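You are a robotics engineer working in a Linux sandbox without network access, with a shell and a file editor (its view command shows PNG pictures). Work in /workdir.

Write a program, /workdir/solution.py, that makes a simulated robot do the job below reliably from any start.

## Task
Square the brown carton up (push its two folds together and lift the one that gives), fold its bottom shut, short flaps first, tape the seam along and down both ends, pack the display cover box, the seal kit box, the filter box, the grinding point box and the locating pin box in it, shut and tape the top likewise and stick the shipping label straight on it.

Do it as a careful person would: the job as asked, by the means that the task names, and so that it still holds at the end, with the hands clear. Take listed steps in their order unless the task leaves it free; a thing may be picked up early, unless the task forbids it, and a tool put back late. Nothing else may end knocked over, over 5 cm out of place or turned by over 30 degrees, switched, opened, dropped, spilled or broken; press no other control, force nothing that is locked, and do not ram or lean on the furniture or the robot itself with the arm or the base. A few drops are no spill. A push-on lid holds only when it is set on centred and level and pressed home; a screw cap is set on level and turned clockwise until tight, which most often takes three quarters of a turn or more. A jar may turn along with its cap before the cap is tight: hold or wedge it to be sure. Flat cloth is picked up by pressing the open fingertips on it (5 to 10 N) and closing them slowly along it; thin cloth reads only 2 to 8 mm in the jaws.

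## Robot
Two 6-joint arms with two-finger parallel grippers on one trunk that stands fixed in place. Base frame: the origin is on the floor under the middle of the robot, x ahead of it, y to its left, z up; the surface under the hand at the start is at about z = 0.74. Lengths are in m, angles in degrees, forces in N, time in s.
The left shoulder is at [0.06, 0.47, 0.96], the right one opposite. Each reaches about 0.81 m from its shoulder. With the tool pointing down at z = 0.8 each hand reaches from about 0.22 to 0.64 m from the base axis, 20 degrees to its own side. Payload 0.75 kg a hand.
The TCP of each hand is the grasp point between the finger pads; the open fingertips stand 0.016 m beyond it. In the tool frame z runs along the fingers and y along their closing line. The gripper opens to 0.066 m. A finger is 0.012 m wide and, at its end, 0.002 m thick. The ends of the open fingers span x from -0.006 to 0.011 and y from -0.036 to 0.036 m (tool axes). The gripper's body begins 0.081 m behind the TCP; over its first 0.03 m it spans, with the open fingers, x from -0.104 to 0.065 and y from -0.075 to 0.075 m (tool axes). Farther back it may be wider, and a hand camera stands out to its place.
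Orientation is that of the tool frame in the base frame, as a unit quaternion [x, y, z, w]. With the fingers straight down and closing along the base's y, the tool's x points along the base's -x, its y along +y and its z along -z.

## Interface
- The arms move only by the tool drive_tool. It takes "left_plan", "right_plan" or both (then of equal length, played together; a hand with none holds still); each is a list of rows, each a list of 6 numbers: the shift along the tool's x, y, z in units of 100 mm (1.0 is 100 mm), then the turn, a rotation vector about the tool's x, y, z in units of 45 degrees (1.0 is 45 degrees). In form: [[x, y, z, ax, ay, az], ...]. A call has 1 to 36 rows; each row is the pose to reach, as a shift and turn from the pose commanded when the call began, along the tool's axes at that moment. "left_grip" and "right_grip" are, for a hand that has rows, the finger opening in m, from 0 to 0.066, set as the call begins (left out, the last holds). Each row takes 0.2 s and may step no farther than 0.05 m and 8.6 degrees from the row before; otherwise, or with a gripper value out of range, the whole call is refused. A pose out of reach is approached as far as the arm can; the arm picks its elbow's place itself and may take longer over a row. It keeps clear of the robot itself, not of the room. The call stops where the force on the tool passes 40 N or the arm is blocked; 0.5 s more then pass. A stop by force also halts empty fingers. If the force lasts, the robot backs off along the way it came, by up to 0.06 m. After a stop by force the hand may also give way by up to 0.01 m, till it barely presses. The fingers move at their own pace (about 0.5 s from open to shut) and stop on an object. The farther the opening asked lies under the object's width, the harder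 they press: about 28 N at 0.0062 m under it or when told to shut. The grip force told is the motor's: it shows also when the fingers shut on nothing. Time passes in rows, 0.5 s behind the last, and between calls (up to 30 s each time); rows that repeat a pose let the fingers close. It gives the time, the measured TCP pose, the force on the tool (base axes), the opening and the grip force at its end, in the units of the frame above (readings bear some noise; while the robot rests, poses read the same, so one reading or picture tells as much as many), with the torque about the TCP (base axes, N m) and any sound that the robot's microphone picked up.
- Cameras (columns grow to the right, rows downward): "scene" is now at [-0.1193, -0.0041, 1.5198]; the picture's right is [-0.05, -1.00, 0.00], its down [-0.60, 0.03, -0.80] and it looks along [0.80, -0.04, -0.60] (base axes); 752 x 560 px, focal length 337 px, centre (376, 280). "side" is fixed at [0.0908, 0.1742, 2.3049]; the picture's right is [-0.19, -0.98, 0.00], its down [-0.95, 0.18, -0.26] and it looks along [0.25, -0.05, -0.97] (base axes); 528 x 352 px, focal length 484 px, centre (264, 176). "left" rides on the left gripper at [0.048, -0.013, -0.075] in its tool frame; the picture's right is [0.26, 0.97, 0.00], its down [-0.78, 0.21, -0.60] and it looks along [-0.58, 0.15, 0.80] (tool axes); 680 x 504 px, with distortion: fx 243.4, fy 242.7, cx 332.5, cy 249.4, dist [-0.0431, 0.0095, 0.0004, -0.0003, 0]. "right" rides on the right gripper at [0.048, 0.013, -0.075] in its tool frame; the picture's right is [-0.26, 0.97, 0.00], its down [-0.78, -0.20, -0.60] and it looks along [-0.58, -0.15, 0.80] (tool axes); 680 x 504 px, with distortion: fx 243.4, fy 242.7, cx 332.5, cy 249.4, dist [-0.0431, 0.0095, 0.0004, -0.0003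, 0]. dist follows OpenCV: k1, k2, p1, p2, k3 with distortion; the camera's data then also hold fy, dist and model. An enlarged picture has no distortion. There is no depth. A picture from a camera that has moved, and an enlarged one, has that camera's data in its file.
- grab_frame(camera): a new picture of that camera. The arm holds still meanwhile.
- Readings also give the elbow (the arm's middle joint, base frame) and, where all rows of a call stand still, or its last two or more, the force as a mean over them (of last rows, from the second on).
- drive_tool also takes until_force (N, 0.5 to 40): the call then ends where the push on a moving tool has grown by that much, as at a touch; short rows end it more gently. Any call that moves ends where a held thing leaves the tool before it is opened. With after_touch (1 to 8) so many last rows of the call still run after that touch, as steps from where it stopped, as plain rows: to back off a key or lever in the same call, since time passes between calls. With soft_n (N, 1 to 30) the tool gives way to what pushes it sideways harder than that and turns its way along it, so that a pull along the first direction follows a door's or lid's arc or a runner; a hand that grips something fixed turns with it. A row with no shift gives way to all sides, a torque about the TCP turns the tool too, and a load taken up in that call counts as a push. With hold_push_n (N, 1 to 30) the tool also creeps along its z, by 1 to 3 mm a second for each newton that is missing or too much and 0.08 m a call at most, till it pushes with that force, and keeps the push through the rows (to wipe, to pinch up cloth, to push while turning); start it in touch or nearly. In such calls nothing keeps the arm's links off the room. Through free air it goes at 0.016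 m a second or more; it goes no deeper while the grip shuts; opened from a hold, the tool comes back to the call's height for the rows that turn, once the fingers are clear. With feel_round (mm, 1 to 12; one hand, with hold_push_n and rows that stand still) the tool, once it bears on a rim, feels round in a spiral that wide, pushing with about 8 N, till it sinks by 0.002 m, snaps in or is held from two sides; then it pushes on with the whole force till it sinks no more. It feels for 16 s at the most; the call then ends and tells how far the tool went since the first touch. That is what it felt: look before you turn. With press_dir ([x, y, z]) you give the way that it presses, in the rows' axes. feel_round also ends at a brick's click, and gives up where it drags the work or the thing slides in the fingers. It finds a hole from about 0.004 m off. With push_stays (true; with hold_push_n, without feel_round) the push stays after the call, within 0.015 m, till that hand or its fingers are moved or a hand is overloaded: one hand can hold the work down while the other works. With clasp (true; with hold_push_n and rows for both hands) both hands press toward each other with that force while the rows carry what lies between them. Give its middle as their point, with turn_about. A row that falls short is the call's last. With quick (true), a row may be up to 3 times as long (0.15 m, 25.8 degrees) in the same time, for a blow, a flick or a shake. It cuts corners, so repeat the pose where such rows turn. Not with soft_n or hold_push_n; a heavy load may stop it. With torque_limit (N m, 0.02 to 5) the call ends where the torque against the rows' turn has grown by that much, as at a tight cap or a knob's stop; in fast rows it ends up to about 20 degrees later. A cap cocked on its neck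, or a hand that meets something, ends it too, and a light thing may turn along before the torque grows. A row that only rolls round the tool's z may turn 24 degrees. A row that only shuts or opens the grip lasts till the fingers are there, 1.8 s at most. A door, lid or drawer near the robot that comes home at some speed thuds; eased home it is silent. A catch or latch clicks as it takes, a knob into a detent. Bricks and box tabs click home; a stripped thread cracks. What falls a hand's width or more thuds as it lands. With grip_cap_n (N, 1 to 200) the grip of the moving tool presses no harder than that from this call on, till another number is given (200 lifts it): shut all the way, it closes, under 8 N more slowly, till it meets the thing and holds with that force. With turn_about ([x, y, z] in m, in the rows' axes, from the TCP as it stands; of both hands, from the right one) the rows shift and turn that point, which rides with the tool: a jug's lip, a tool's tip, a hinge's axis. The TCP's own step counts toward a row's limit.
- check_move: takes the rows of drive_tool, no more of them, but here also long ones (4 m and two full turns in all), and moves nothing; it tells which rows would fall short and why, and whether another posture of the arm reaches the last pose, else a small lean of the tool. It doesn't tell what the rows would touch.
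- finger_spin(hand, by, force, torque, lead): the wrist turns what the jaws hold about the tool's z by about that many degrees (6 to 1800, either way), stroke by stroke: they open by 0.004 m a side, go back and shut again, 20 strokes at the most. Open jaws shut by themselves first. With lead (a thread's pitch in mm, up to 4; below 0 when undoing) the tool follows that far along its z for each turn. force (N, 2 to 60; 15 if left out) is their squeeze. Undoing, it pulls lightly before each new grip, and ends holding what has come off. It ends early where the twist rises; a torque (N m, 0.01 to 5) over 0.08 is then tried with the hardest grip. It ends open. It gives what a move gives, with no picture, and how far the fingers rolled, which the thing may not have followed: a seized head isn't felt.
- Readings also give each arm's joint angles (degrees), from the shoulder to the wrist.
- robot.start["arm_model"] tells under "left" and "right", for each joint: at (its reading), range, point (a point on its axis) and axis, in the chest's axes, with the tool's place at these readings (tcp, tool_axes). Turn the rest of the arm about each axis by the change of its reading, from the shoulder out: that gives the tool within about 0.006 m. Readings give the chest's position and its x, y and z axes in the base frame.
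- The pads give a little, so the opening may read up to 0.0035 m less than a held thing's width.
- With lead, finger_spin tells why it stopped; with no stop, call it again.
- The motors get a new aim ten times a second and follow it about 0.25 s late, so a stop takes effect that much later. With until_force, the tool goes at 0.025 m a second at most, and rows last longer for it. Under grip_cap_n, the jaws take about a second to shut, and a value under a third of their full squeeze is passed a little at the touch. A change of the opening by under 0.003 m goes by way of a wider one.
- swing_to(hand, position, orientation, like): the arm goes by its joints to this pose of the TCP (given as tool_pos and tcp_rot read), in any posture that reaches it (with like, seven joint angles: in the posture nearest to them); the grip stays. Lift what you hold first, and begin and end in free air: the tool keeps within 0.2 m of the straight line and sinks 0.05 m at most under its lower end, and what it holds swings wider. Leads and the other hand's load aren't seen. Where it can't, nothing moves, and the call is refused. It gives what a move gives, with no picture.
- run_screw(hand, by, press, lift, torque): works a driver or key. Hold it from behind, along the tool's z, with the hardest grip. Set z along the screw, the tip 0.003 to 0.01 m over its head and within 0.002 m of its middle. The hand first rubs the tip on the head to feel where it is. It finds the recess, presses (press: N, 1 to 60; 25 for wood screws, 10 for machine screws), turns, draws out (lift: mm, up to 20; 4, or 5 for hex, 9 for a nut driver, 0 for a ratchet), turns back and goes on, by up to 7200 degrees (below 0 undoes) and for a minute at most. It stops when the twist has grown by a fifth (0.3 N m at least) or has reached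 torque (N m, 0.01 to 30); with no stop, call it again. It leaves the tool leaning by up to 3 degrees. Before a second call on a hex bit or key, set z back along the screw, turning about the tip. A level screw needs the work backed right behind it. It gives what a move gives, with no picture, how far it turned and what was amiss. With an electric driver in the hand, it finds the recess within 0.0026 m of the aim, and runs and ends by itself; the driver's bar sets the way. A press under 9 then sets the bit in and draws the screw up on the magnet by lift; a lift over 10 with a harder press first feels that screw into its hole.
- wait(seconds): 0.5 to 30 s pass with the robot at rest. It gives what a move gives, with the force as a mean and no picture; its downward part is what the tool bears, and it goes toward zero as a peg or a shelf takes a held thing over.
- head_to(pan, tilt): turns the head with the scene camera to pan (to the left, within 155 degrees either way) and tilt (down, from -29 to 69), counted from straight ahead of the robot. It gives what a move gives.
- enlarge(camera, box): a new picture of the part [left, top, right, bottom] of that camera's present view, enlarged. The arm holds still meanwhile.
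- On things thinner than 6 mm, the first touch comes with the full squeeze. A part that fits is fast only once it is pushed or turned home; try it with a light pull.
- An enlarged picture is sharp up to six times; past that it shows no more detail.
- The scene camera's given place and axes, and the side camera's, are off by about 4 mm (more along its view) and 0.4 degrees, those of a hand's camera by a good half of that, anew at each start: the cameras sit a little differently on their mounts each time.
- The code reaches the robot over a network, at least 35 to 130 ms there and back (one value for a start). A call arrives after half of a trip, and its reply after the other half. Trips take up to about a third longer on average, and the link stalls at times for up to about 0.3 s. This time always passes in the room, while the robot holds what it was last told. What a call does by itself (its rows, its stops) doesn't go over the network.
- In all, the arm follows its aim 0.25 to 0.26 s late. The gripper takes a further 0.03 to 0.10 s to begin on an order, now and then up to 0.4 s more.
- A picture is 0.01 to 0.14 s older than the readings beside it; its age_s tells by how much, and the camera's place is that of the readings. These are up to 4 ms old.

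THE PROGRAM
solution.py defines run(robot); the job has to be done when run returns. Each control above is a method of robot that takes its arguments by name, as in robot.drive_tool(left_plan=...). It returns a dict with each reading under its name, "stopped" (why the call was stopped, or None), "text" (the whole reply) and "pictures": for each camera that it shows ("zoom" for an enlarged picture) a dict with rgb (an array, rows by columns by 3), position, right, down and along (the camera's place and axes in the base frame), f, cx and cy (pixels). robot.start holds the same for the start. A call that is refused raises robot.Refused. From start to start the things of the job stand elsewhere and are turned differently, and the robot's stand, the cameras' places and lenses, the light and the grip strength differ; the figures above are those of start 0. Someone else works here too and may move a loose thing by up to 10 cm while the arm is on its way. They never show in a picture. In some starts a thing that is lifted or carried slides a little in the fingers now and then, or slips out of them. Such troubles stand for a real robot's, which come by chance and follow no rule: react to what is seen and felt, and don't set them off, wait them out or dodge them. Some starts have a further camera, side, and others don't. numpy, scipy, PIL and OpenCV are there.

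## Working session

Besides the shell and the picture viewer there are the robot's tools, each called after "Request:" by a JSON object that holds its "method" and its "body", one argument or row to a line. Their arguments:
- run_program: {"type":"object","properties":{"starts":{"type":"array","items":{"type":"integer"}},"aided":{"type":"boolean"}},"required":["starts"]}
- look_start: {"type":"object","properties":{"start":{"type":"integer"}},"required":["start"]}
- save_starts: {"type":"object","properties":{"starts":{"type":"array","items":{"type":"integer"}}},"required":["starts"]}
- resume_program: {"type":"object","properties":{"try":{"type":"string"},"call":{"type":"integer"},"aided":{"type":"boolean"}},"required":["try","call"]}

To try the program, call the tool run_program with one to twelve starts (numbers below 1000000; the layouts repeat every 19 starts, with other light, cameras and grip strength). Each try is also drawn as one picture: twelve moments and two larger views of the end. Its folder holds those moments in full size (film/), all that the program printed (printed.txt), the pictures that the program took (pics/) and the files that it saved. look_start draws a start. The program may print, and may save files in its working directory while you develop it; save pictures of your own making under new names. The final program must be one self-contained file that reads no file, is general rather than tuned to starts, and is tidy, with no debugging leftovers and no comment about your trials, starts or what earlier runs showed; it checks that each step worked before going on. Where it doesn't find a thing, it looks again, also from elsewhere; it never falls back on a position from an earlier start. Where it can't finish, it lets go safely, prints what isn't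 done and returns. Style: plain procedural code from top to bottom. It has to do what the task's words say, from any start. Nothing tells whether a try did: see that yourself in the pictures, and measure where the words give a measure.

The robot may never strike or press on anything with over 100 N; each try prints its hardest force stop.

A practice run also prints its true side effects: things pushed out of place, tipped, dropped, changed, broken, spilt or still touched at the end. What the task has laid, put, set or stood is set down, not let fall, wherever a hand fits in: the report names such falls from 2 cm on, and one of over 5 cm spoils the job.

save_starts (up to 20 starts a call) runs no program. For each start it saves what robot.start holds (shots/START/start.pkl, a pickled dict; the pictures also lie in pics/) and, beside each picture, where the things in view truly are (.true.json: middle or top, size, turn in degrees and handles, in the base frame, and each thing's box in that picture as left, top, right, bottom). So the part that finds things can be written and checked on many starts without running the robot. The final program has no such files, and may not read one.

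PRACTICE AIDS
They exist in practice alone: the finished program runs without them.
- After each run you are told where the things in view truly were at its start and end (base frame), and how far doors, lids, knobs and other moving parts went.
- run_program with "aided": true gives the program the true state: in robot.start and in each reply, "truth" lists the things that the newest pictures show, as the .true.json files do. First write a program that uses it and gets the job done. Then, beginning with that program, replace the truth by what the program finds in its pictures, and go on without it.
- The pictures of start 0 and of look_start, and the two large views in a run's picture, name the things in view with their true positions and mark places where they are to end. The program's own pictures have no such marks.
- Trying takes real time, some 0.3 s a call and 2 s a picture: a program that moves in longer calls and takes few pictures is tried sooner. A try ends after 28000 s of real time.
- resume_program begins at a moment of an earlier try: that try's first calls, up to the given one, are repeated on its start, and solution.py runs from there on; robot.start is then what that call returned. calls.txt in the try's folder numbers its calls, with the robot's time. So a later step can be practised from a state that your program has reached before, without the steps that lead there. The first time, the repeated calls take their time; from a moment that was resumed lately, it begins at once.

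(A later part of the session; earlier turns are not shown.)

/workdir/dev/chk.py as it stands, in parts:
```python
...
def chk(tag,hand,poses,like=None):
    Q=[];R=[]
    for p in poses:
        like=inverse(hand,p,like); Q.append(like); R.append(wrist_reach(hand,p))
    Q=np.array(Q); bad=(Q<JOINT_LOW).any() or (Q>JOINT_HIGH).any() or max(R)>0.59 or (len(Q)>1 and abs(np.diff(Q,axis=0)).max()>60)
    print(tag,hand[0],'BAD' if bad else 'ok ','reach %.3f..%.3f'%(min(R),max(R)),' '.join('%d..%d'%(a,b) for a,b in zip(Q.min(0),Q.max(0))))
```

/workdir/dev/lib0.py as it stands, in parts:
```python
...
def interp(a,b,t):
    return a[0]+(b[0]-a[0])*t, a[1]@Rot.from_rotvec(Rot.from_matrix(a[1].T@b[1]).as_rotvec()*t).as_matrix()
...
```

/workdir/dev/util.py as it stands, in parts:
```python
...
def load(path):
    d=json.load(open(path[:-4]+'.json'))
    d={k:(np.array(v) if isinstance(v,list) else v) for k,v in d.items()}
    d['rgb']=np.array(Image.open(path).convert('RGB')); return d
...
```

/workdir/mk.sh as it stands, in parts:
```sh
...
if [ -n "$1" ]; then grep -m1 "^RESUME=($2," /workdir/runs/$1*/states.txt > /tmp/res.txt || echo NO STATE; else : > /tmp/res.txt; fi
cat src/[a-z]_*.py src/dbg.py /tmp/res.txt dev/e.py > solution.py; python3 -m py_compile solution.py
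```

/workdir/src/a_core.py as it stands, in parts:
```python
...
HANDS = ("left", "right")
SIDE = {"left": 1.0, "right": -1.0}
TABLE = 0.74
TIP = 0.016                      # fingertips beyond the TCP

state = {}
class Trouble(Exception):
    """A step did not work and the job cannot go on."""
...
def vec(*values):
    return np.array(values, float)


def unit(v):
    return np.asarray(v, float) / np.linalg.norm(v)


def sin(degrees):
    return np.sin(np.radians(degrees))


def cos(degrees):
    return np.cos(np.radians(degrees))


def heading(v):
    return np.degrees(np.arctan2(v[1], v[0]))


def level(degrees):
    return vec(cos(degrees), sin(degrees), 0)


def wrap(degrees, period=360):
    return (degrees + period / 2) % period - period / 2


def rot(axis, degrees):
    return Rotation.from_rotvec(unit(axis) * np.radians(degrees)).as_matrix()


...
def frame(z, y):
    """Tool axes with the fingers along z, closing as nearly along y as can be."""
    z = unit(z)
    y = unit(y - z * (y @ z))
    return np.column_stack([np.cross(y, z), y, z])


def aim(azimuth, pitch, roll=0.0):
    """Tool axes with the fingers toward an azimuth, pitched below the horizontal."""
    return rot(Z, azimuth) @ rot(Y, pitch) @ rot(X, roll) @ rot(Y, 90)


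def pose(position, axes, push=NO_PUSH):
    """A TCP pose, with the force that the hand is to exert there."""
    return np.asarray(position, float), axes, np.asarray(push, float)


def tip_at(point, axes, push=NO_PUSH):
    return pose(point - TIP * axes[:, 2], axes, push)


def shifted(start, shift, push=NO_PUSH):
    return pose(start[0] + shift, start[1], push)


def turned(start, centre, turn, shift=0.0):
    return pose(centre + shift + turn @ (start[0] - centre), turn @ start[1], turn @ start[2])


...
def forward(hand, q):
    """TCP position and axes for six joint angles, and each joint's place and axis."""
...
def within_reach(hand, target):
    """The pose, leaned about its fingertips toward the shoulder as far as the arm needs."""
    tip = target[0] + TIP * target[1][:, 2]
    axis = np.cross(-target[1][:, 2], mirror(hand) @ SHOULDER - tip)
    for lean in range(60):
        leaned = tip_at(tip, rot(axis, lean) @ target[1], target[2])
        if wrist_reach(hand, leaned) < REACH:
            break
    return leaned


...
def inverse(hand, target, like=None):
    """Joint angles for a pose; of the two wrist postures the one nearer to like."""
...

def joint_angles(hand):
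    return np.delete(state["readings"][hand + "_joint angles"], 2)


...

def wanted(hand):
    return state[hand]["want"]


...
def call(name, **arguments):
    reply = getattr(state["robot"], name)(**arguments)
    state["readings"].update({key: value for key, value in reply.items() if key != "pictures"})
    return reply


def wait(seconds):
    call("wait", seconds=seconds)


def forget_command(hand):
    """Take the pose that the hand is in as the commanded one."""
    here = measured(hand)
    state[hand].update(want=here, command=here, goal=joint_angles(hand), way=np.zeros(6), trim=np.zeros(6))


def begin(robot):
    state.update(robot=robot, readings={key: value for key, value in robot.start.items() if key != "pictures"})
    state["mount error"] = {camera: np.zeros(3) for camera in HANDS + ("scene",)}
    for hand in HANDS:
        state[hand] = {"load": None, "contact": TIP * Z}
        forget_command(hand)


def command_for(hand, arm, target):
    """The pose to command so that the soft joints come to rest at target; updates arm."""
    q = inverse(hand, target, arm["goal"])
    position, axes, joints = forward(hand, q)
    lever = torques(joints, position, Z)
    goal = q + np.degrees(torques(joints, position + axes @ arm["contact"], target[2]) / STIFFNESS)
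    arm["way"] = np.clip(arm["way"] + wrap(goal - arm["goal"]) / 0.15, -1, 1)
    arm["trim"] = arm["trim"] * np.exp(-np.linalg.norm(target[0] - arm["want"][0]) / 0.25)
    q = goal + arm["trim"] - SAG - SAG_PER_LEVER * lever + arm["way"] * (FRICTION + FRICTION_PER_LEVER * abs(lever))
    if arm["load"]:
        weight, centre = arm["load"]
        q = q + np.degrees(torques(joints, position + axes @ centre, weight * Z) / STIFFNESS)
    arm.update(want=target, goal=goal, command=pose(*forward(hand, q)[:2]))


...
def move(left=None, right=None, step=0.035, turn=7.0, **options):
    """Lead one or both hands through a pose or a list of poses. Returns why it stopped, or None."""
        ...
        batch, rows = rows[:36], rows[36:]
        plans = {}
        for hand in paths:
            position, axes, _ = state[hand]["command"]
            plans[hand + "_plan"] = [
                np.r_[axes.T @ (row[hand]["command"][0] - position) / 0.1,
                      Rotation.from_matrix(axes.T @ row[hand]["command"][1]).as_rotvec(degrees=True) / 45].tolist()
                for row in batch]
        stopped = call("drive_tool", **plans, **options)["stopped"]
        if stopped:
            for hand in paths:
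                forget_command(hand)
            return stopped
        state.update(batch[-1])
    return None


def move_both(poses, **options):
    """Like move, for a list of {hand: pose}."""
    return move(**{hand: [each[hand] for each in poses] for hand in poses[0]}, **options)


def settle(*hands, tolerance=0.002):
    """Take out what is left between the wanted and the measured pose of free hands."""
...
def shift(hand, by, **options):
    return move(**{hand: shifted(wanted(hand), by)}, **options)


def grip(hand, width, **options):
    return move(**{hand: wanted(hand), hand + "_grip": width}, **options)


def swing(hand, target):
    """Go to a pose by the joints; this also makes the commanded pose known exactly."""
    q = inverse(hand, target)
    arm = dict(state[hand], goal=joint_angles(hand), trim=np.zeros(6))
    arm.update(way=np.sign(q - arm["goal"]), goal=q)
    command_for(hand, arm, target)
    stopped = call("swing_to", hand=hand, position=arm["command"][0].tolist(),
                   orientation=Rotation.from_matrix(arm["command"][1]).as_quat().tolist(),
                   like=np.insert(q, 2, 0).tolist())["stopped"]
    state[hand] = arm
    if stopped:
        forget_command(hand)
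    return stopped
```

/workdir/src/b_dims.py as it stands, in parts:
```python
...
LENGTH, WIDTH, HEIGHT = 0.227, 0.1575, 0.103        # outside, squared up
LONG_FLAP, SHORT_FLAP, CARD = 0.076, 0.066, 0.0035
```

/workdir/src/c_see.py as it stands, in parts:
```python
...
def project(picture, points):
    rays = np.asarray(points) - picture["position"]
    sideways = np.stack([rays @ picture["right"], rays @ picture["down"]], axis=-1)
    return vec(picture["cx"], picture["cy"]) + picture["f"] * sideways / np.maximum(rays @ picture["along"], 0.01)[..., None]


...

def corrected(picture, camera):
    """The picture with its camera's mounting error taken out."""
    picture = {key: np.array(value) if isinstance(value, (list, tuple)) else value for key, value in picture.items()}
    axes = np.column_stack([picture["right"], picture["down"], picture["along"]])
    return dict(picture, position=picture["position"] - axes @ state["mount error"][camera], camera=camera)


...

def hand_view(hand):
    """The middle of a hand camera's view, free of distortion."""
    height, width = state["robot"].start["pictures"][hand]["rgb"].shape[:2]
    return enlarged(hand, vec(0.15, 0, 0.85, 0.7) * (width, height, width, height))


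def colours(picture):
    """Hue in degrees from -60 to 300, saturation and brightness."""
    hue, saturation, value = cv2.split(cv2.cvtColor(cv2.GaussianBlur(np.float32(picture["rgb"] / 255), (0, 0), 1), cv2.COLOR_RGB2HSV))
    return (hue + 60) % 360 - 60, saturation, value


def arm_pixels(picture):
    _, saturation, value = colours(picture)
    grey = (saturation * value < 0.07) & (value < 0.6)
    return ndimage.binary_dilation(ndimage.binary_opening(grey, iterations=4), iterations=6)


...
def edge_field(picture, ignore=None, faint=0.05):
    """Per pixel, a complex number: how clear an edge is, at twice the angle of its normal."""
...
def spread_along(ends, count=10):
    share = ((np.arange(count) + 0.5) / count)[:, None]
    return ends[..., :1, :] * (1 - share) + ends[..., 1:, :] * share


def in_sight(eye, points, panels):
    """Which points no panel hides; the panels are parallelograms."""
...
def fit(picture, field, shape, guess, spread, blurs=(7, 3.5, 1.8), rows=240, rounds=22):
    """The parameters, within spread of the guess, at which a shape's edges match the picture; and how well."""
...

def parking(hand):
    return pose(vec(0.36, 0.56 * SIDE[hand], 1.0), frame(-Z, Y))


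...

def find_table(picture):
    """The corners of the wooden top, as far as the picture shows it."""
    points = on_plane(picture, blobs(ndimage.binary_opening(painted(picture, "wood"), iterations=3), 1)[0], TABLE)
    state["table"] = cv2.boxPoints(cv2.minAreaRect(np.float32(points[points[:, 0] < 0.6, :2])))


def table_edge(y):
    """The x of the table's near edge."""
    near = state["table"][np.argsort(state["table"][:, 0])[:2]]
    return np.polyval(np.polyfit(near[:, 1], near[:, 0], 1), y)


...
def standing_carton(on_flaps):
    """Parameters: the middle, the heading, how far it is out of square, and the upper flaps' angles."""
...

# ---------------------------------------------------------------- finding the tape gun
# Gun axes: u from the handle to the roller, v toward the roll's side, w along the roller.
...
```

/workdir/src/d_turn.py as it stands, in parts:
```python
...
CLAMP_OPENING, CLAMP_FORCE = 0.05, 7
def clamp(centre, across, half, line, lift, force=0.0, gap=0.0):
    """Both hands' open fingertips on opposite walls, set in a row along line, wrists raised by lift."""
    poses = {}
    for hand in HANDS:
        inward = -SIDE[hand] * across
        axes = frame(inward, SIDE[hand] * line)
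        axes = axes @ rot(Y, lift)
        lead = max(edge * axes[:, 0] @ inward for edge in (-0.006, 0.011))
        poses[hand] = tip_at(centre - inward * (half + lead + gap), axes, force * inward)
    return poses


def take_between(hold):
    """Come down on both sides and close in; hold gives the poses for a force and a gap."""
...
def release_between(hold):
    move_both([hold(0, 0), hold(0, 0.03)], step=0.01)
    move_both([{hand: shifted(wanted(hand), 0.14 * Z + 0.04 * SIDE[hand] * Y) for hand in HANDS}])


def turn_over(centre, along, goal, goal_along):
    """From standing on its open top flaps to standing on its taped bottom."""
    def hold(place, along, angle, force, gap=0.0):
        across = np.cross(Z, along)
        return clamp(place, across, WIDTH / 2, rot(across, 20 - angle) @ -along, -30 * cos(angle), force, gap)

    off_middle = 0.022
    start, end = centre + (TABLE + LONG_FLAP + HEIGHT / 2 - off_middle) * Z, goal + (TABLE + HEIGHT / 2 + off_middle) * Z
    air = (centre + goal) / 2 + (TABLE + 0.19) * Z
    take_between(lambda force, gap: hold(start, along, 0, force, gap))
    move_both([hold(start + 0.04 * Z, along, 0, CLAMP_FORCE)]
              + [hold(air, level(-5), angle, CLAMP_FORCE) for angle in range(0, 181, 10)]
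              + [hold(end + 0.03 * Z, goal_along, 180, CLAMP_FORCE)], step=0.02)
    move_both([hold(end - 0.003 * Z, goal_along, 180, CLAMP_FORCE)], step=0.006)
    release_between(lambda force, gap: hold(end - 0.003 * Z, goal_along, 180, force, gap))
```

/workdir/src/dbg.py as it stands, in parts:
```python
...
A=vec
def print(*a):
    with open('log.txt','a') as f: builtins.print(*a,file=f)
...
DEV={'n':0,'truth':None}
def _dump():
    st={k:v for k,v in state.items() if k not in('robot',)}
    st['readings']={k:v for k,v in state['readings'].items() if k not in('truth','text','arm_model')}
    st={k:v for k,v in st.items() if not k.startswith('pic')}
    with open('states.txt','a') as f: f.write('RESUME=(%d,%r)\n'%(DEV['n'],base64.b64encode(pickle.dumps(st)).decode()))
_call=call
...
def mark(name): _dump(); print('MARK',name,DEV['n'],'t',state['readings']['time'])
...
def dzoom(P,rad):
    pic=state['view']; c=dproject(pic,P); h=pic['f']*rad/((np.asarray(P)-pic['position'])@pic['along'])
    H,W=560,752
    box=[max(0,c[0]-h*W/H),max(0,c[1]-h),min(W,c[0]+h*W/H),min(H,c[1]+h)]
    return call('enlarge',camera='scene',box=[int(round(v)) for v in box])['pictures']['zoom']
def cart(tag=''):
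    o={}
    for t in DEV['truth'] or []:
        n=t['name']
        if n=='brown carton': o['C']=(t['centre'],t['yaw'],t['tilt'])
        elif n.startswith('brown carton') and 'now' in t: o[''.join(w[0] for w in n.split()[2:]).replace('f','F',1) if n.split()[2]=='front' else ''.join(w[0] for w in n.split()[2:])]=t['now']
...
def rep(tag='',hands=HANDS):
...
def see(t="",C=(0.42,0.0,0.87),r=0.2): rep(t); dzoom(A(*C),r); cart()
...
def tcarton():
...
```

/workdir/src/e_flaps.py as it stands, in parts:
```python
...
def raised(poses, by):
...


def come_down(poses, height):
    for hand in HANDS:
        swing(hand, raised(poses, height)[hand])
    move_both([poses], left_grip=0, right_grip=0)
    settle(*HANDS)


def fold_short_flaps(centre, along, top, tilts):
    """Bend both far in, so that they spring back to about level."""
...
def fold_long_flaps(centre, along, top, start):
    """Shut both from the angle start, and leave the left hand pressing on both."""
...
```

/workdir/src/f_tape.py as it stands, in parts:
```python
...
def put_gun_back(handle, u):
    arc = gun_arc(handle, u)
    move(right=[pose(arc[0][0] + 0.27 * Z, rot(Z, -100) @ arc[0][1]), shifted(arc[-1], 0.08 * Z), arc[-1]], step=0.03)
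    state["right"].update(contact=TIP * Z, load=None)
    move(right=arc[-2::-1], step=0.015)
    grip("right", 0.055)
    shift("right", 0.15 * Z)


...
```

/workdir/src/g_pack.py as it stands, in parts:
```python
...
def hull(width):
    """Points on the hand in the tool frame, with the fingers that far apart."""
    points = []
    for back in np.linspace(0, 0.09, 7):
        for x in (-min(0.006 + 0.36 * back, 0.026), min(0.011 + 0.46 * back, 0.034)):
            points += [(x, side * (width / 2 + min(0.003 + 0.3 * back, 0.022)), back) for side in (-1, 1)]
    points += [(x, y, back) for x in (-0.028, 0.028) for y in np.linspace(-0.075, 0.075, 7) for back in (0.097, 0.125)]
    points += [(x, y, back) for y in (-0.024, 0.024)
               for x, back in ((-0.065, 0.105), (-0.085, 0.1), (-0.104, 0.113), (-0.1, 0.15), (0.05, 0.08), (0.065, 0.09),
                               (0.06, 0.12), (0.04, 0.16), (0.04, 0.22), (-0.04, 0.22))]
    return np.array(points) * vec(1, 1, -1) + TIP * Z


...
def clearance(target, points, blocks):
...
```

```bash
cd /workdir; rm -f runs/04*/states.txt.bak; python3 - <<'EOF'
import re
p='src/a_core.py'; s=open(p).read()
s=s.replace("TIP = 0.016                      # fingertips beyond the TCP","TIP = np.array([0.005, 0, 0.016])        # the fingertips in the tool frame")
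s=s.replace("return pose(point - TIP * axes[:, 2], axes, push)","return pose(point - axes @ TIP, axes, push)")
s=s.replace("def shifted(start","def tip_of(target):\n    return target[0] + target[1] @ TIP\n\n\ndef shifted(start")
s=s.replace("    tip = target[0] + TIP * target[1][:, 2]\n","    tip = tip_of(target)\n")
a=s.index("def joint_angles(hand)"); b=s.index("def wanted(hand)")
s=s[:a]+'''def read_pose(hand):
    readings = state["readings"]
    return pose(readings[hand + "_tool_pos"], Rotation.from_quat(readings[hand + "_tcp_rot"]).as_matrix())


def joint_angles(hand):
    """The readings with the joints' zero errors taken out."""
    like = np.delete(state["readings"][hand + "_joint angles"], 2)
    return inverse(hand, read_pose(hand), like) + state[hand]["zero error"]


def measured(hand):
    return pose(*forward(hand, joint_angles(hand))[:2])


def fingertip(hand):
    return tip_of(measured(hand))


'''+s[b:]
s=s.replace('''    here = measured(hand)
    state[hand].update(want=here, command=here, goal=joint_angles(hand), way=np.zeros(6), trim=np.zeros(6))''','''    state[hand].update(want=measured(hand), command=read_pose(hand), goal=joint_angles(hand), way=np.zeros(6), trim=np.zeros(6))''')
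s=s.replace('''    state["mount error"] = {camera: np.zeros(3) for camera in HANDS + ("scene",)}
''','''    state["camera error"] = np.zeros(6)
''')
s=s.replace('''{"load": None, "contact": TIP * Z}''','''{"load": None, "contact": TIP, "zero error": np.zeros(6)}''')
s=s.replace("command=pose(*forward(hand, q)[:2]))","command=pose(*forward(hand, q - arm[\"zero error\"])[:2]))")
s=s.replace('''        stopped = call("drive_tool", **plans, **options)["stopped"]
        if stopped:
            for hand in paths:
                forget_command(hand)
            return stopped
''','''        reply = call("drive_tool", **plans, **options)
        if reply["stopped"] or "out of reach" in reply["text"]:
            for hand in paths:
                forget_command(hand)
                if not reply["stopped"]:
                    command_for(hand, state[hand], measured(hand))
            return reply["stopped"] or "out of reach"
''')
a=s.index("def swing(hand, target)")
s=s[:a]+'''def swing(hand, target, detour=True):
    """Go to a pose by the joints; this also makes the commanded pose known exactly."""
    q = inverse(hand, target)
    arm = dict(state[hand], goal=q, way=np.sign(q - joint_angles(hand)), trim=np.zeros(6))
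    command_for(hand, arm, target)
    try:
        stopped = call("swing_to", hand=hand, position=arm["command"][0].tolist(), like=np.insert(q, 2, 0).tolist(),
                       orientation=Rotation.from_matrix(arm["command"][1]).as_quat().tolist())["stopped"]
    except state["robot"].Refused:
        if not detour:
            raise Trouble(f"the {hand} arm finds no way")
        swing(hand, parking(hand), False)
        return swing(hand, target, False)
    state[hand] = arm
    if stopped:
        forget_command(hand)
    return stopped


def parking(hand):
    return pose(vec(0.36, 0.56 * SIDE[hand], 1.02), frame(-Z, Y))


def park(*hands):
    for hand in hands or HANDS:
        swing(hand, parking(hand))
'''
open(p,'w').write(s)

p='src/c_see.py'; s=open(p).read()
a=s.index("def corrected(picture"); b=s.index("def hand_view(")
s=s[:a]+'''def displaced(picture, shift, turn):
    axes = turn @ np.column_stack([picture["right"], picture["down"], picture["along"]])
    return dict(picture, position=picture["position"] + shift, right=axes[:, 0], down=axes[:, 1], along=axes[:, 2])


def remounted(picture, error):
    """The picture with its camera shifted and turned by error, which is in the camera's axes."""
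    axes = np.column_stack([picture["right"], picture["down"], picture["along"]])
    return displaced(picture, axes @ error[:3], Rotation.from_rotvec(axes @ error[3:], degrees=True).as_matrix())


def overview():
    picture = remounted(call("grab_frame", camera="scene")["pictures"]["scene"], state["camera error"])
    state["view"] = dict(picture, rgb=None, size=vec(*picture["rgb"].shape[1::-1]))
    return picture


def enlarged(camera, box):
    return call("enlarge", camera=camera, box=np.round(box).astype(int).tolist())["pictures"]["zoom"]


def look_at(point, radius):
    """An enlarged scene picture of that much room round a point."""
    view, size = state["view"], state["view"]["size"]
    half = min(view["f"] * radius / ((point - view["position"]) @ view["along"]), size[1] / 2) * size / size[1]
    middle = np.clip(project(view, point), half, size - half)
    return remounted(enlarged("scene", np.r_[middle - half, middle + half]), state["camera error"])


'''+s[b:]
s=s.replace('''    return enlarged(hand, vec(0.15, 0, 0.85, 0.7) * (width, height, width, height))
''','''    picture = enlarged(hand, vec(0.15, 0, 0.85, 0.7) * (width, height, width, height))
    read, true = read_pose(hand), measured(hand)
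    turn = true[1] @ read[1].T
    return displaced(picture, true[0] + turn @ (picture["position"] - read[0]) - picture["position"], turn)
''')
a=s.index("def parking(hand)"); b=s.index("def find_table(")
s=s[:a]+'''HEAD_POSES = ((0, 48), (18, 42), (-18, 54))
# Where each hand shows its shut fingertips to the scene camera: x, distance from the middle, z, azimuth, pitch.
SHOWINGS = ((0.32, 0.41, 0.9, 0, 90), (0.28, 0.38, 0.92, 60, 20), (0.26, 0.35, 0.98, 60, 40), (0.28, 0.12, 1.04, 120, 50),
            (0.37, 0.14, 0.92, 140, 50), (0.46, 0.12, 0.9, 90, 90), (0.46, 0.12, 0.9, 90, 50), (0.43, 0.13, 0.91, 30, 20),
            (0.31, 0.33, 0.94, 0, 15))
ZERO_ERROR_SIZE, CAMERA_ERROR_SIZE = vec(1.5, 0.4, 0.3, 3.5, 1, 0), vec(0.003, 0.003, 0.006, 0.3, 0.3, 0.3)


def turn_head(pan, tilt):
    call("head_to", pan=pan, tilt=tilt)
    return overview()


def search(name, find):
    """What find returns, looking again from other head poses while that is None."""
    found = find()
    if found is None:
        for head in HEAD_POSES[1:]:
            turn_head(*head)
            found = find()
            if found is not None:
                break
        turn_head(*HEAD_POSES[0])
    if found is None:
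        raise Trouble(f"the {name} is not to be seen")
    return found


def tip_pixel(picture, hand):
    """Where the picture shows the dark wedge of the shut fingers end, or None."""
    tip, (_, saturation, value), reach = fingertip(hand), colours(picture), 70
    dark = (value < 0.55 * np.percentile(value, 80)) & (saturation * value < 0.12)
    wedge = np.array([(x * thick, y * wide, -back) for back, thick, wide in ((0, 0.002, 0.001), (0.02, 0.007, 0.008))
                      for x in (-1, 1) for y in (-1, 1)])
    corners = project(picture, tip + wedge @ measured(hand)[1].T) - project(picture, tip)
    behind, offsets = unit(corners[4:].mean(axis=0)), np.dstack(np.mgrid[-reach:reach + 1, -reach:reach + 1][::-1])
    near = offsets @ behind < (corners[4:] @ behind).min()
    inside = near & (cv2.fillConvexPoly(np.zeros(near.shape), cv2.convexHull(np.int32(np.round(corners + reach))), 1) > 0)
    halo = near & ndimage.binary_dilation(inside, iterations=9) & ~inside
    match = cv2.filter2D(np.float32(dark), -1, np.float32(inside / inside.sum() - halo / halo.sum()), borderType=cv2.BORDER_CONSTANT)
    _, best, _, pixel = cv2.minMaxLoc(match)
    if best < 0.65:
        return None
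    pixels = np.argwhere(dark)[:, ::-1]
    pixels = pixels[np.linalg.norm(pixels - pixel, axis=1) < 18]
    return pixels[pixels @ behind < (pixels @ behind).min() + 4].mean(axis=0) + 0.5


def show_tip(hand, x, aside, z, azimuth, pitch):
    tip, ahead = vec(x, SIDE[hand] * aside, z), aim(-SIDE[hand] * azimuth, pitch)[:, 2]
    line = np.cross(ahead, tip - state["view"]["position"])
    swing(hand, min((tip_at(tip, frame(ahead, side * line)) for side in (-1, 1)), key=lambda each: abs(inverse(hand, each)[5])))


def calibrate():
    """Find the joints' zero errors and the scene camera's mounting error from where the fingertips are seen."""
    sights = []
    move(left=wanted("left"), right=wanted("right"), left_grip=0, right_grip=0)
    for showing in SHOWINGS:
        for hand in HANDS:
            show_tip(hand, *showing)
        wait(0.5)
        for hand in HANDS:
            picture = look_at(fingertip(hand), 0.08)
            pixel = tip_pixel(picture, hand)
            if pixel is not None:
                sights.append((hand, joint_angles(hand), picture, pixel))

    def errors(row):
        return dict(zip(HANDS, row[:12].reshape(2, 6) * ZERO_ERROR_SIZE)), row[12:] * CAMERA_ERROR_SIZE

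    def misses(row):
        zeros, camera = errors(row)
        for hand, q, picture, pixel in sights:
            tip = tip_of(forward(hand, q + zeros[hand]))
            yield (project(remounted(picture, camera), tip) - pixel) * np.linalg.norm(tip - picture["position"]) / picture["f"]

    def residuals(row, scale):
        return np.r_[np.ravel([miss / 0.0012 / np.sqrt(1 + np.linalg.norm(miss) / scale) for miss in misses(row)]), row]

    row = optimize.least_squares(residuals, np.zeros(18), args=(0.003,), max_nfev=12).x
    sights = [sight for sight, miss in zip(sights, misses(row)) if np.linalg.norm(miss) < 0.006]
    if min(sum(sight[0] == hand for sight in sights) for hand in HANDS) < 4:
        raise Trouble("the fingertips are not to be seen")
    row = optimize.least_squares(residuals, row, args=(0.02,), max_nfev=8).x
    zeros, state["camera error"] = errors(row)
    note('calib', len(sights), zeros, state["camera error"], np.round(1000 * np.linalg.norm(list(misses(row)), axis=1), 1))
    for hand in HANDS:
        state[hand]["zero error"] = zeros[hand]


def get_ready():
    park()
    turn_head(*HEAD_POSES[0])
    calibrate()
    park()
    find_table(overview())


'''+s[b:]
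a=s.index("# ---------------------------------------------------------------- finding the tape gun")
s=s[:a]+'''def match(shape, point, radius, guess, spread, least):
    """Look at a point and fit a shape there; None if it does not match."""
    picture = look_at(point, radius)
    found, merit = fit(picture, edge_field(picture, arm_pixels(picture)), shape, guess, spread)
    note('match', found, round(merit, 3)); sketch(picture, shape, found)
    return found if merit > least else None


def find_flat_carton():
    rough = match(flat_carton, vec(0.42, 0.05, TABLE), 0.3, (0.42, 0.11, -90), (0.16, 0.13, 30), 0.1)
    if rough is None:
        return None
    middle = vec(*rough[:2], TABLE) + WIDTH / 2 * level(rough[2])
    return match(flat_carton, middle, 0.2, rough, (0.02, 0.02, 5), 0.22)


def find_lying_carton(middle, along):
    """The middle and heading of the wall that it lies on, and how far it is erected."""
    found = match(lying_carton, middle + (TABLE + 0.06) * Z, 0.24, (*middle[:2], heading(along), 70), (0.07, 0.11, 18, 66), 0.17)
    if found is None:
        found = np.r_[search("carton", find_flat_carton), 2]
    return vec(*found[:2], 0), level(found[2]), found[3]


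def find_carton(flaps, centre=None, along=None, leeway=25):
    """Look at the standing carton and note its middle and heading. Returns the angles of the upper flaps."""
    centre, along = state["carton"] if centre is None else (centre, along)
    shape, point = standing_carton(state["bottom up"]), centre + (top_height() - 0.03) * Z

    def find():
        for radius, place, turn, least in ((0.19, 0.03, 12, 0.22), (0.28, 0.12, 35, 0.2)):
            found = match(shape, point, radius, (*centre[:2], heading(along), 0, *flaps), (place, place, turn, 10, *[leeway] * 4), least)
            if found is not None:
                return found
        return None

    found = search("carton", find)
    state["carton"] = vec(*found[:2], 0), level(found[2] + found[3] / 3)
    return found[4:]


def top_height():
    return TABLE + HEIGHT + state["bottom up"] * LONG_FLAP


'''+s[a:]
open(p,'w').write(s)

p='src/dbg.py'; s=open(p).read()
s+='''
def note(*a): print(*a)
SK={'n':0}
def sketch(pic,shape,p):
    im=pic['rgb'].copy(); e,q=shape(np.array([p],float)); P=spread_along(e[0],16); v=in_sight(pic['position'],P,q[0])
    for u in project(pic,P[v]): cv2.circle(im,(int(u[0]-0.5),int(u[1]-0.5)),1,(0,255,255),-1)
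    cv2.putText(im,str(DEV['n']),(5,30),0,1,(255,255,255),2); cv2.imwrite('s%04d.jpg'%DEV['n'],im[:,:,::-1])
'''
s=s.replace("    st={k:v for k,v in st.items() if not k.startswith('pic')}\n","    st['readings']={k:v for k,v in st['readings'].items() if 'times' not in k}\n")
s=s.replace("    pic=state['view']; c=dproject","    return look_at(np.asarray(P),rad)\n    pic=state['view']; c=dproject")
open(p,'w').write(s)
for p in ('src/f_tape.py','src/g_pack.py'):
    s=open(p).read(); s=s.replace("contact=TIP * Z","contact=TIP").replace("+ TIP * Z\n","+ TIP[2] * Z\n"); open(p,'w').write(s)
EOF
cat > src/d_square.py <<'EOF'


# ---------------------------------------------------------------- squaring up

FORK = 0.03                             # the right hand's opening round the fold that gives


def at_folds(middle, along, erected, force, gap=0.0):
    """The left hand behind the fold that stays down and the right hand astride the one that rises."""
    away, wall = np.cross(Z, along), cos(erected) * along + sin(erected) * Z
    low = middle - (LENGTH / 2 + gap) * along + (TABLE + 0.003) * Z
    corner = middle + (LENGTH / 2 - CARD) * along + (TABLE + CARD) * Z + 0.15 * wall
    axes = rot(away, np.interp(erected, (22, 82), (30, 45))) @ frame(-Z, -along)
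    if erected < 30:
        fork = corner + 0.006 * axes[:, 2] + (FORK / 2 - CARD) * axes[:, 1]
    else:
        faces = np.array([Z, np.cross(away, wall), away])
        fork = corner + np.linalg.solve(faces, (CARD - FORK / 2 * faces[0] @ axes[:, 1], CARD + FORK / 2 * faces[1] @ axes[:, 1], 0))
    push = force * (unit(low - fork) if erected < 85 else -wall)
    return {"left": tip_at(low, rot(away, -np.interp(erected, (22, 65), (12, 35))) @ frame(-Z, -along), -push),
            "right": tip_at(fork + gap * wall, axes, push)}


def erect(middle, along, erected):
    """Push the folds together and lift the right one, then bend it past square so that it springs back to square."""
    end = middle + np.clip(middle[1] + 0.02, 0, 0.14) * along
    stations = [(erected, 0, 0), (erected, 0, 22), (8, 0, 22), (14, 0, 22), (22, 0, 22)] if erected < 20 else [(erected, 0, 0)]
    stations += [station for station in ((34, 0.1, 14), (45, 0.2, 10), (65, 0.6, 6), (82, 1, 6)) if station[0] > erected]
    apart = at_folds(middle, along, erected, 0, 0.01)
    come_down(raised(apart, 0.015), 0.1, left_grip=0, right_grip=FORK)
    move_both([apart])
    for angle, share, force in stations:
        place = middle + share * (end - middle)
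        move_both([at_folds(place, along, angle, force)], step=0.015); rep('%d F%d' % (angle, force))
    move(right=at_folds(place, along, max(angle, 85), 8)["right"], step=0.015)
    move(left=[shifted(wanted("left"), 0.03 * Z - 0.02 * along), shifted(wanted("left"), 0.2 * Z - 0.08 * along)]); see('left off')
    for angles in ((95, 105, 115), (125, 133)):
        move(right=[at_folds(place, along, angle, 8)["right"] for angle in angles], step=0.02); see(angles)
    wait(12)
    move(right=[at_folds(place, along, angle, force)["right"] for angle, force in ((120, 6), (105, 5), (88, 4))], step=0.02); see('back')
    shift("right", 0.06 * (Z + along))
    return place


def square_up():
    found = search("carton", find_flat_carton)
    middle, along, erected = vec(*found[:2], 0), level(found[2]), 2
    for _ in range(4):
        middle = erect(middle, along, erected)
        middle, along, erected = find_lying_carton(middle, along); cart()
        if abs(erected - 90) < 12:
            state["carton"] = middle, along
            return
    raise Trouble("the carton does not open")
EOF
python3 - <<'EOF'
p='/workdir/src/e_flaps.py'; s=open(p).read()
s=s.replace('''def come_down(poses, height):
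    for hand in HANDS:
        swing(hand, raised(poses, height)[hand])
    move_both([poses], left_grip=0, right_grip=0)''','''def come_down(poses, height, left_grip=0.0, right_grip=0.0):
    for hand in HANDS:
        swing(hand, raised(poses, height)[hand])
    move_both([poses], left_grip=left_grip, right_grip=right_grip)''')
open(p,'w').write(s)
p='/workdir/src/d_turn.py'; s=open(p).read()
s=s.replace("lead = max(edge * axes[:, 0] @ inward for edge in (-0.006, 0.011))","lead = max(edge * axes[:, 0] @ inward for edge in (-0.004, 0.004))")
s=s.replace("def turn_over(",'''def work_place(y):
    """Where the carton is taped: as near as the table's edge allows."""
    return vec(np.clip(table_edge(y) + 0.105, 0.38, 0.44), y, 0)


def stand_bottom_up():
    """From lying on a long wall to standing on its open top flaps."""
    def hold(place, along, angle, force, gap=0.0):
        return clamp(place, -along, LENGTH / 2, rot(-along, angle) @ np.cross(Z, along), 30 * cos(angle), force, gap)

    (middle, along), goal, off_middle = state["carton"], work_place(0), 0.02
    start = middle + (TABLE + WIDTH / 2) * Z - off_middle * np.cross(Z, along)
    end = goal + (TABLE + LONG_FLAP + HEIGHT / 2 + off_middle) * Z
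    take_between(lambda force, gap: hold(start, along, 0, force, gap)); see('clamped')
    move_both([hold(start + 0.04 * Z, along, 0, CLAMP_FORCE)]
              + [hold(end + 0.05 * Z, -Y, angle, CLAMP_FORCE) for angle in range(0, 91, 10)], step=0.02); see('turned')
    move_both([hold(end - 0.003 * Z, -Y, 90, CLAMP_FORCE)], step=0.008)
    release_between(lambda force, gap: hold(end - 0.003 * Z, -Y, 90, force, gap))
    state["bottom up"] = True
    find_carton((0, 0, 0, 0), goal, -Y); cart()


def turn_by_flap(goal, goal_along):
    """Slide the carton round by its upright right flap."""
    centre, along = state["carton"]
    across = np.cross(Z, along)
    start = tip_at(centre - (WIDTH - CARD) / 2 * across + (top_height() + 0.035) * Z, rot(across, 15) @ frame(-Z, across))
    swing("right", shifted(start, 0.08 * Z))
    move(right=start, right_grip=0.045)
    settle("right")
    grip("right", 0)
    turn = wrap(heading(goal_along) - heading(along))
    move(right=[turned(start, centre, rot(Z, share * turn), share * (goal - centre)) for share in np.linspace(0, 1, 9)[1:]], step=0.02, turn=5)
    settle("right"); rep('yawed', 'right')
    grip("right", 0.045)
    shift("right", 0.08 * Z)
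    state["carton"] = goal, goal_along


def turn_over(''')
open(p,'w').write(s)
EOF
cat > dev/e.py <<'EOF'
def run(robot):
    begin(robot)
    get_ready(); mark('ready'); print(state['table'].round(3).tolist())
    square_up(); mark('square')
    stand_bottom_up(); mark('stood')
    C,al=state['carton']; fold_short_flaps(C,al,top_height(),(45,45)); print(find_carton((85,85,0,0))); cart(); mark('short')
    swing('left',pose(A(0.36,0.35,1.05),frame(-Z,Y)))
    turn_by_flap(work_place(-0.03),level(-25)); print(find_carton((85,85,0,0))); cart(); print(tcarton()); mark('yawed')
    C,al=state['carton']; fold_long_flaps(C,al,top_height(),0); park('right'); print(find_carton((90,90,90,90))); cart(); rep(); mark('long')
EOF
./mk.sh; cat > /tmp/v.py <<'EOF'
exec(open('/workdir/dev/t1.py').read())
exec(open('/workdir/dev/chk.py').read().split('A=vec')[1])
lay=pickle.load(open('/workdir/dev/lay.pkl','rb'))
for i in (1,4,8,11):
    c=lay[i][0]; m=vec(*c['centre'][:2],0); al=level(c['yaw']); end=m+np.clip(m[1]+0.02,0,0.14)*al
    P=[at_folds(m+s*(end-m),al,a,0) for a,s in ((2,0),(22,0),(34,.1),(45,.2),(65,.6),(82,1),(110,1),(133,1))]
    for h in HANDS: chk(i,h,[p[h] for p in P])
print([tip_of(p['right']).round(3) for p in [at_folds(vec(.465,.125,0),-Y,a,0) for a in (2,22,34,45,82,133)]])
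for r in SHOWINGS:
    tip,ah=vec(r[0],-r[1],r[2]),aim(r[3],r[4])[:,2]; line=np.cross(ah,tip-vec(-.13,0,1.5)); P=min((tip_at(tip, frame(ah, side * line)) for side in (-1, 1)), key=lambda each: abs(inverse('right', each)[5])); print(inverse('right',P).round(),round(clearance(P,hull(0),[])-.02,3))
EOF
python3 /tmp/v.py
```

```text
1 l ok  reach 0.444..0.477 16..25 37..46 87..96 16..53 40..43 -18..10
1 r ok  reach 0.514..0.558 26..36 38..53 57..75 32..50 49..57 -1..13
4 l ok  reach 0.383..0.434 29..36 31..40 99..112 16..72 24..31 -20..32
4 r ok  reach 0.514..0.534 21..32 38..50 67..74 34..50 54..68 -12..-3
8 l ok  reach 0.353..0.379 37..42 27..34 113..119 19..77 26..29 -35..20
8 r ok  reach 0.316..0.382 35..47 7..25 113..128 56..77 23..36 -30..-6
11 l ok  reach 0.430..0.446 24..34 35..41 96..100 17..52 43..47 -29..-4
11 r ok  reach 0.297..0.385 45..52 4..28 112..132 43..85 10..17 -13..29
[array([ 0.465, -0.122,  0.749]), array([ 0.465, -0.111,  0.8  ]), array([ 0.465, -0.084,  0.823]), array([ 0.465, -0.07 ,  0.844]), array([0.465, 0.004, 0.885]), array([0.465, 0.107, 0.846])]
[ 12.  -9. 129.   0.  60.  54.] 0.16
[-36.  -6. 162.  76.  74. -18.] 0.128
[-13. -42. 153.  55.  64.  37.] 0.233
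[38.  3. 97. 41. 77. 60.] 0.293
[30. 30. 80. 37. 86. 45.] 0.173
[41. 40. 58.  0. 83. 52.] 0.16
[27. 27. 91. 46. 52. 40.] 0.154
[  50.   16.  131. -149.   40.  -61.] 0.119
[ 73.  -8. 163. -99.  70. -63.] 0.132
```

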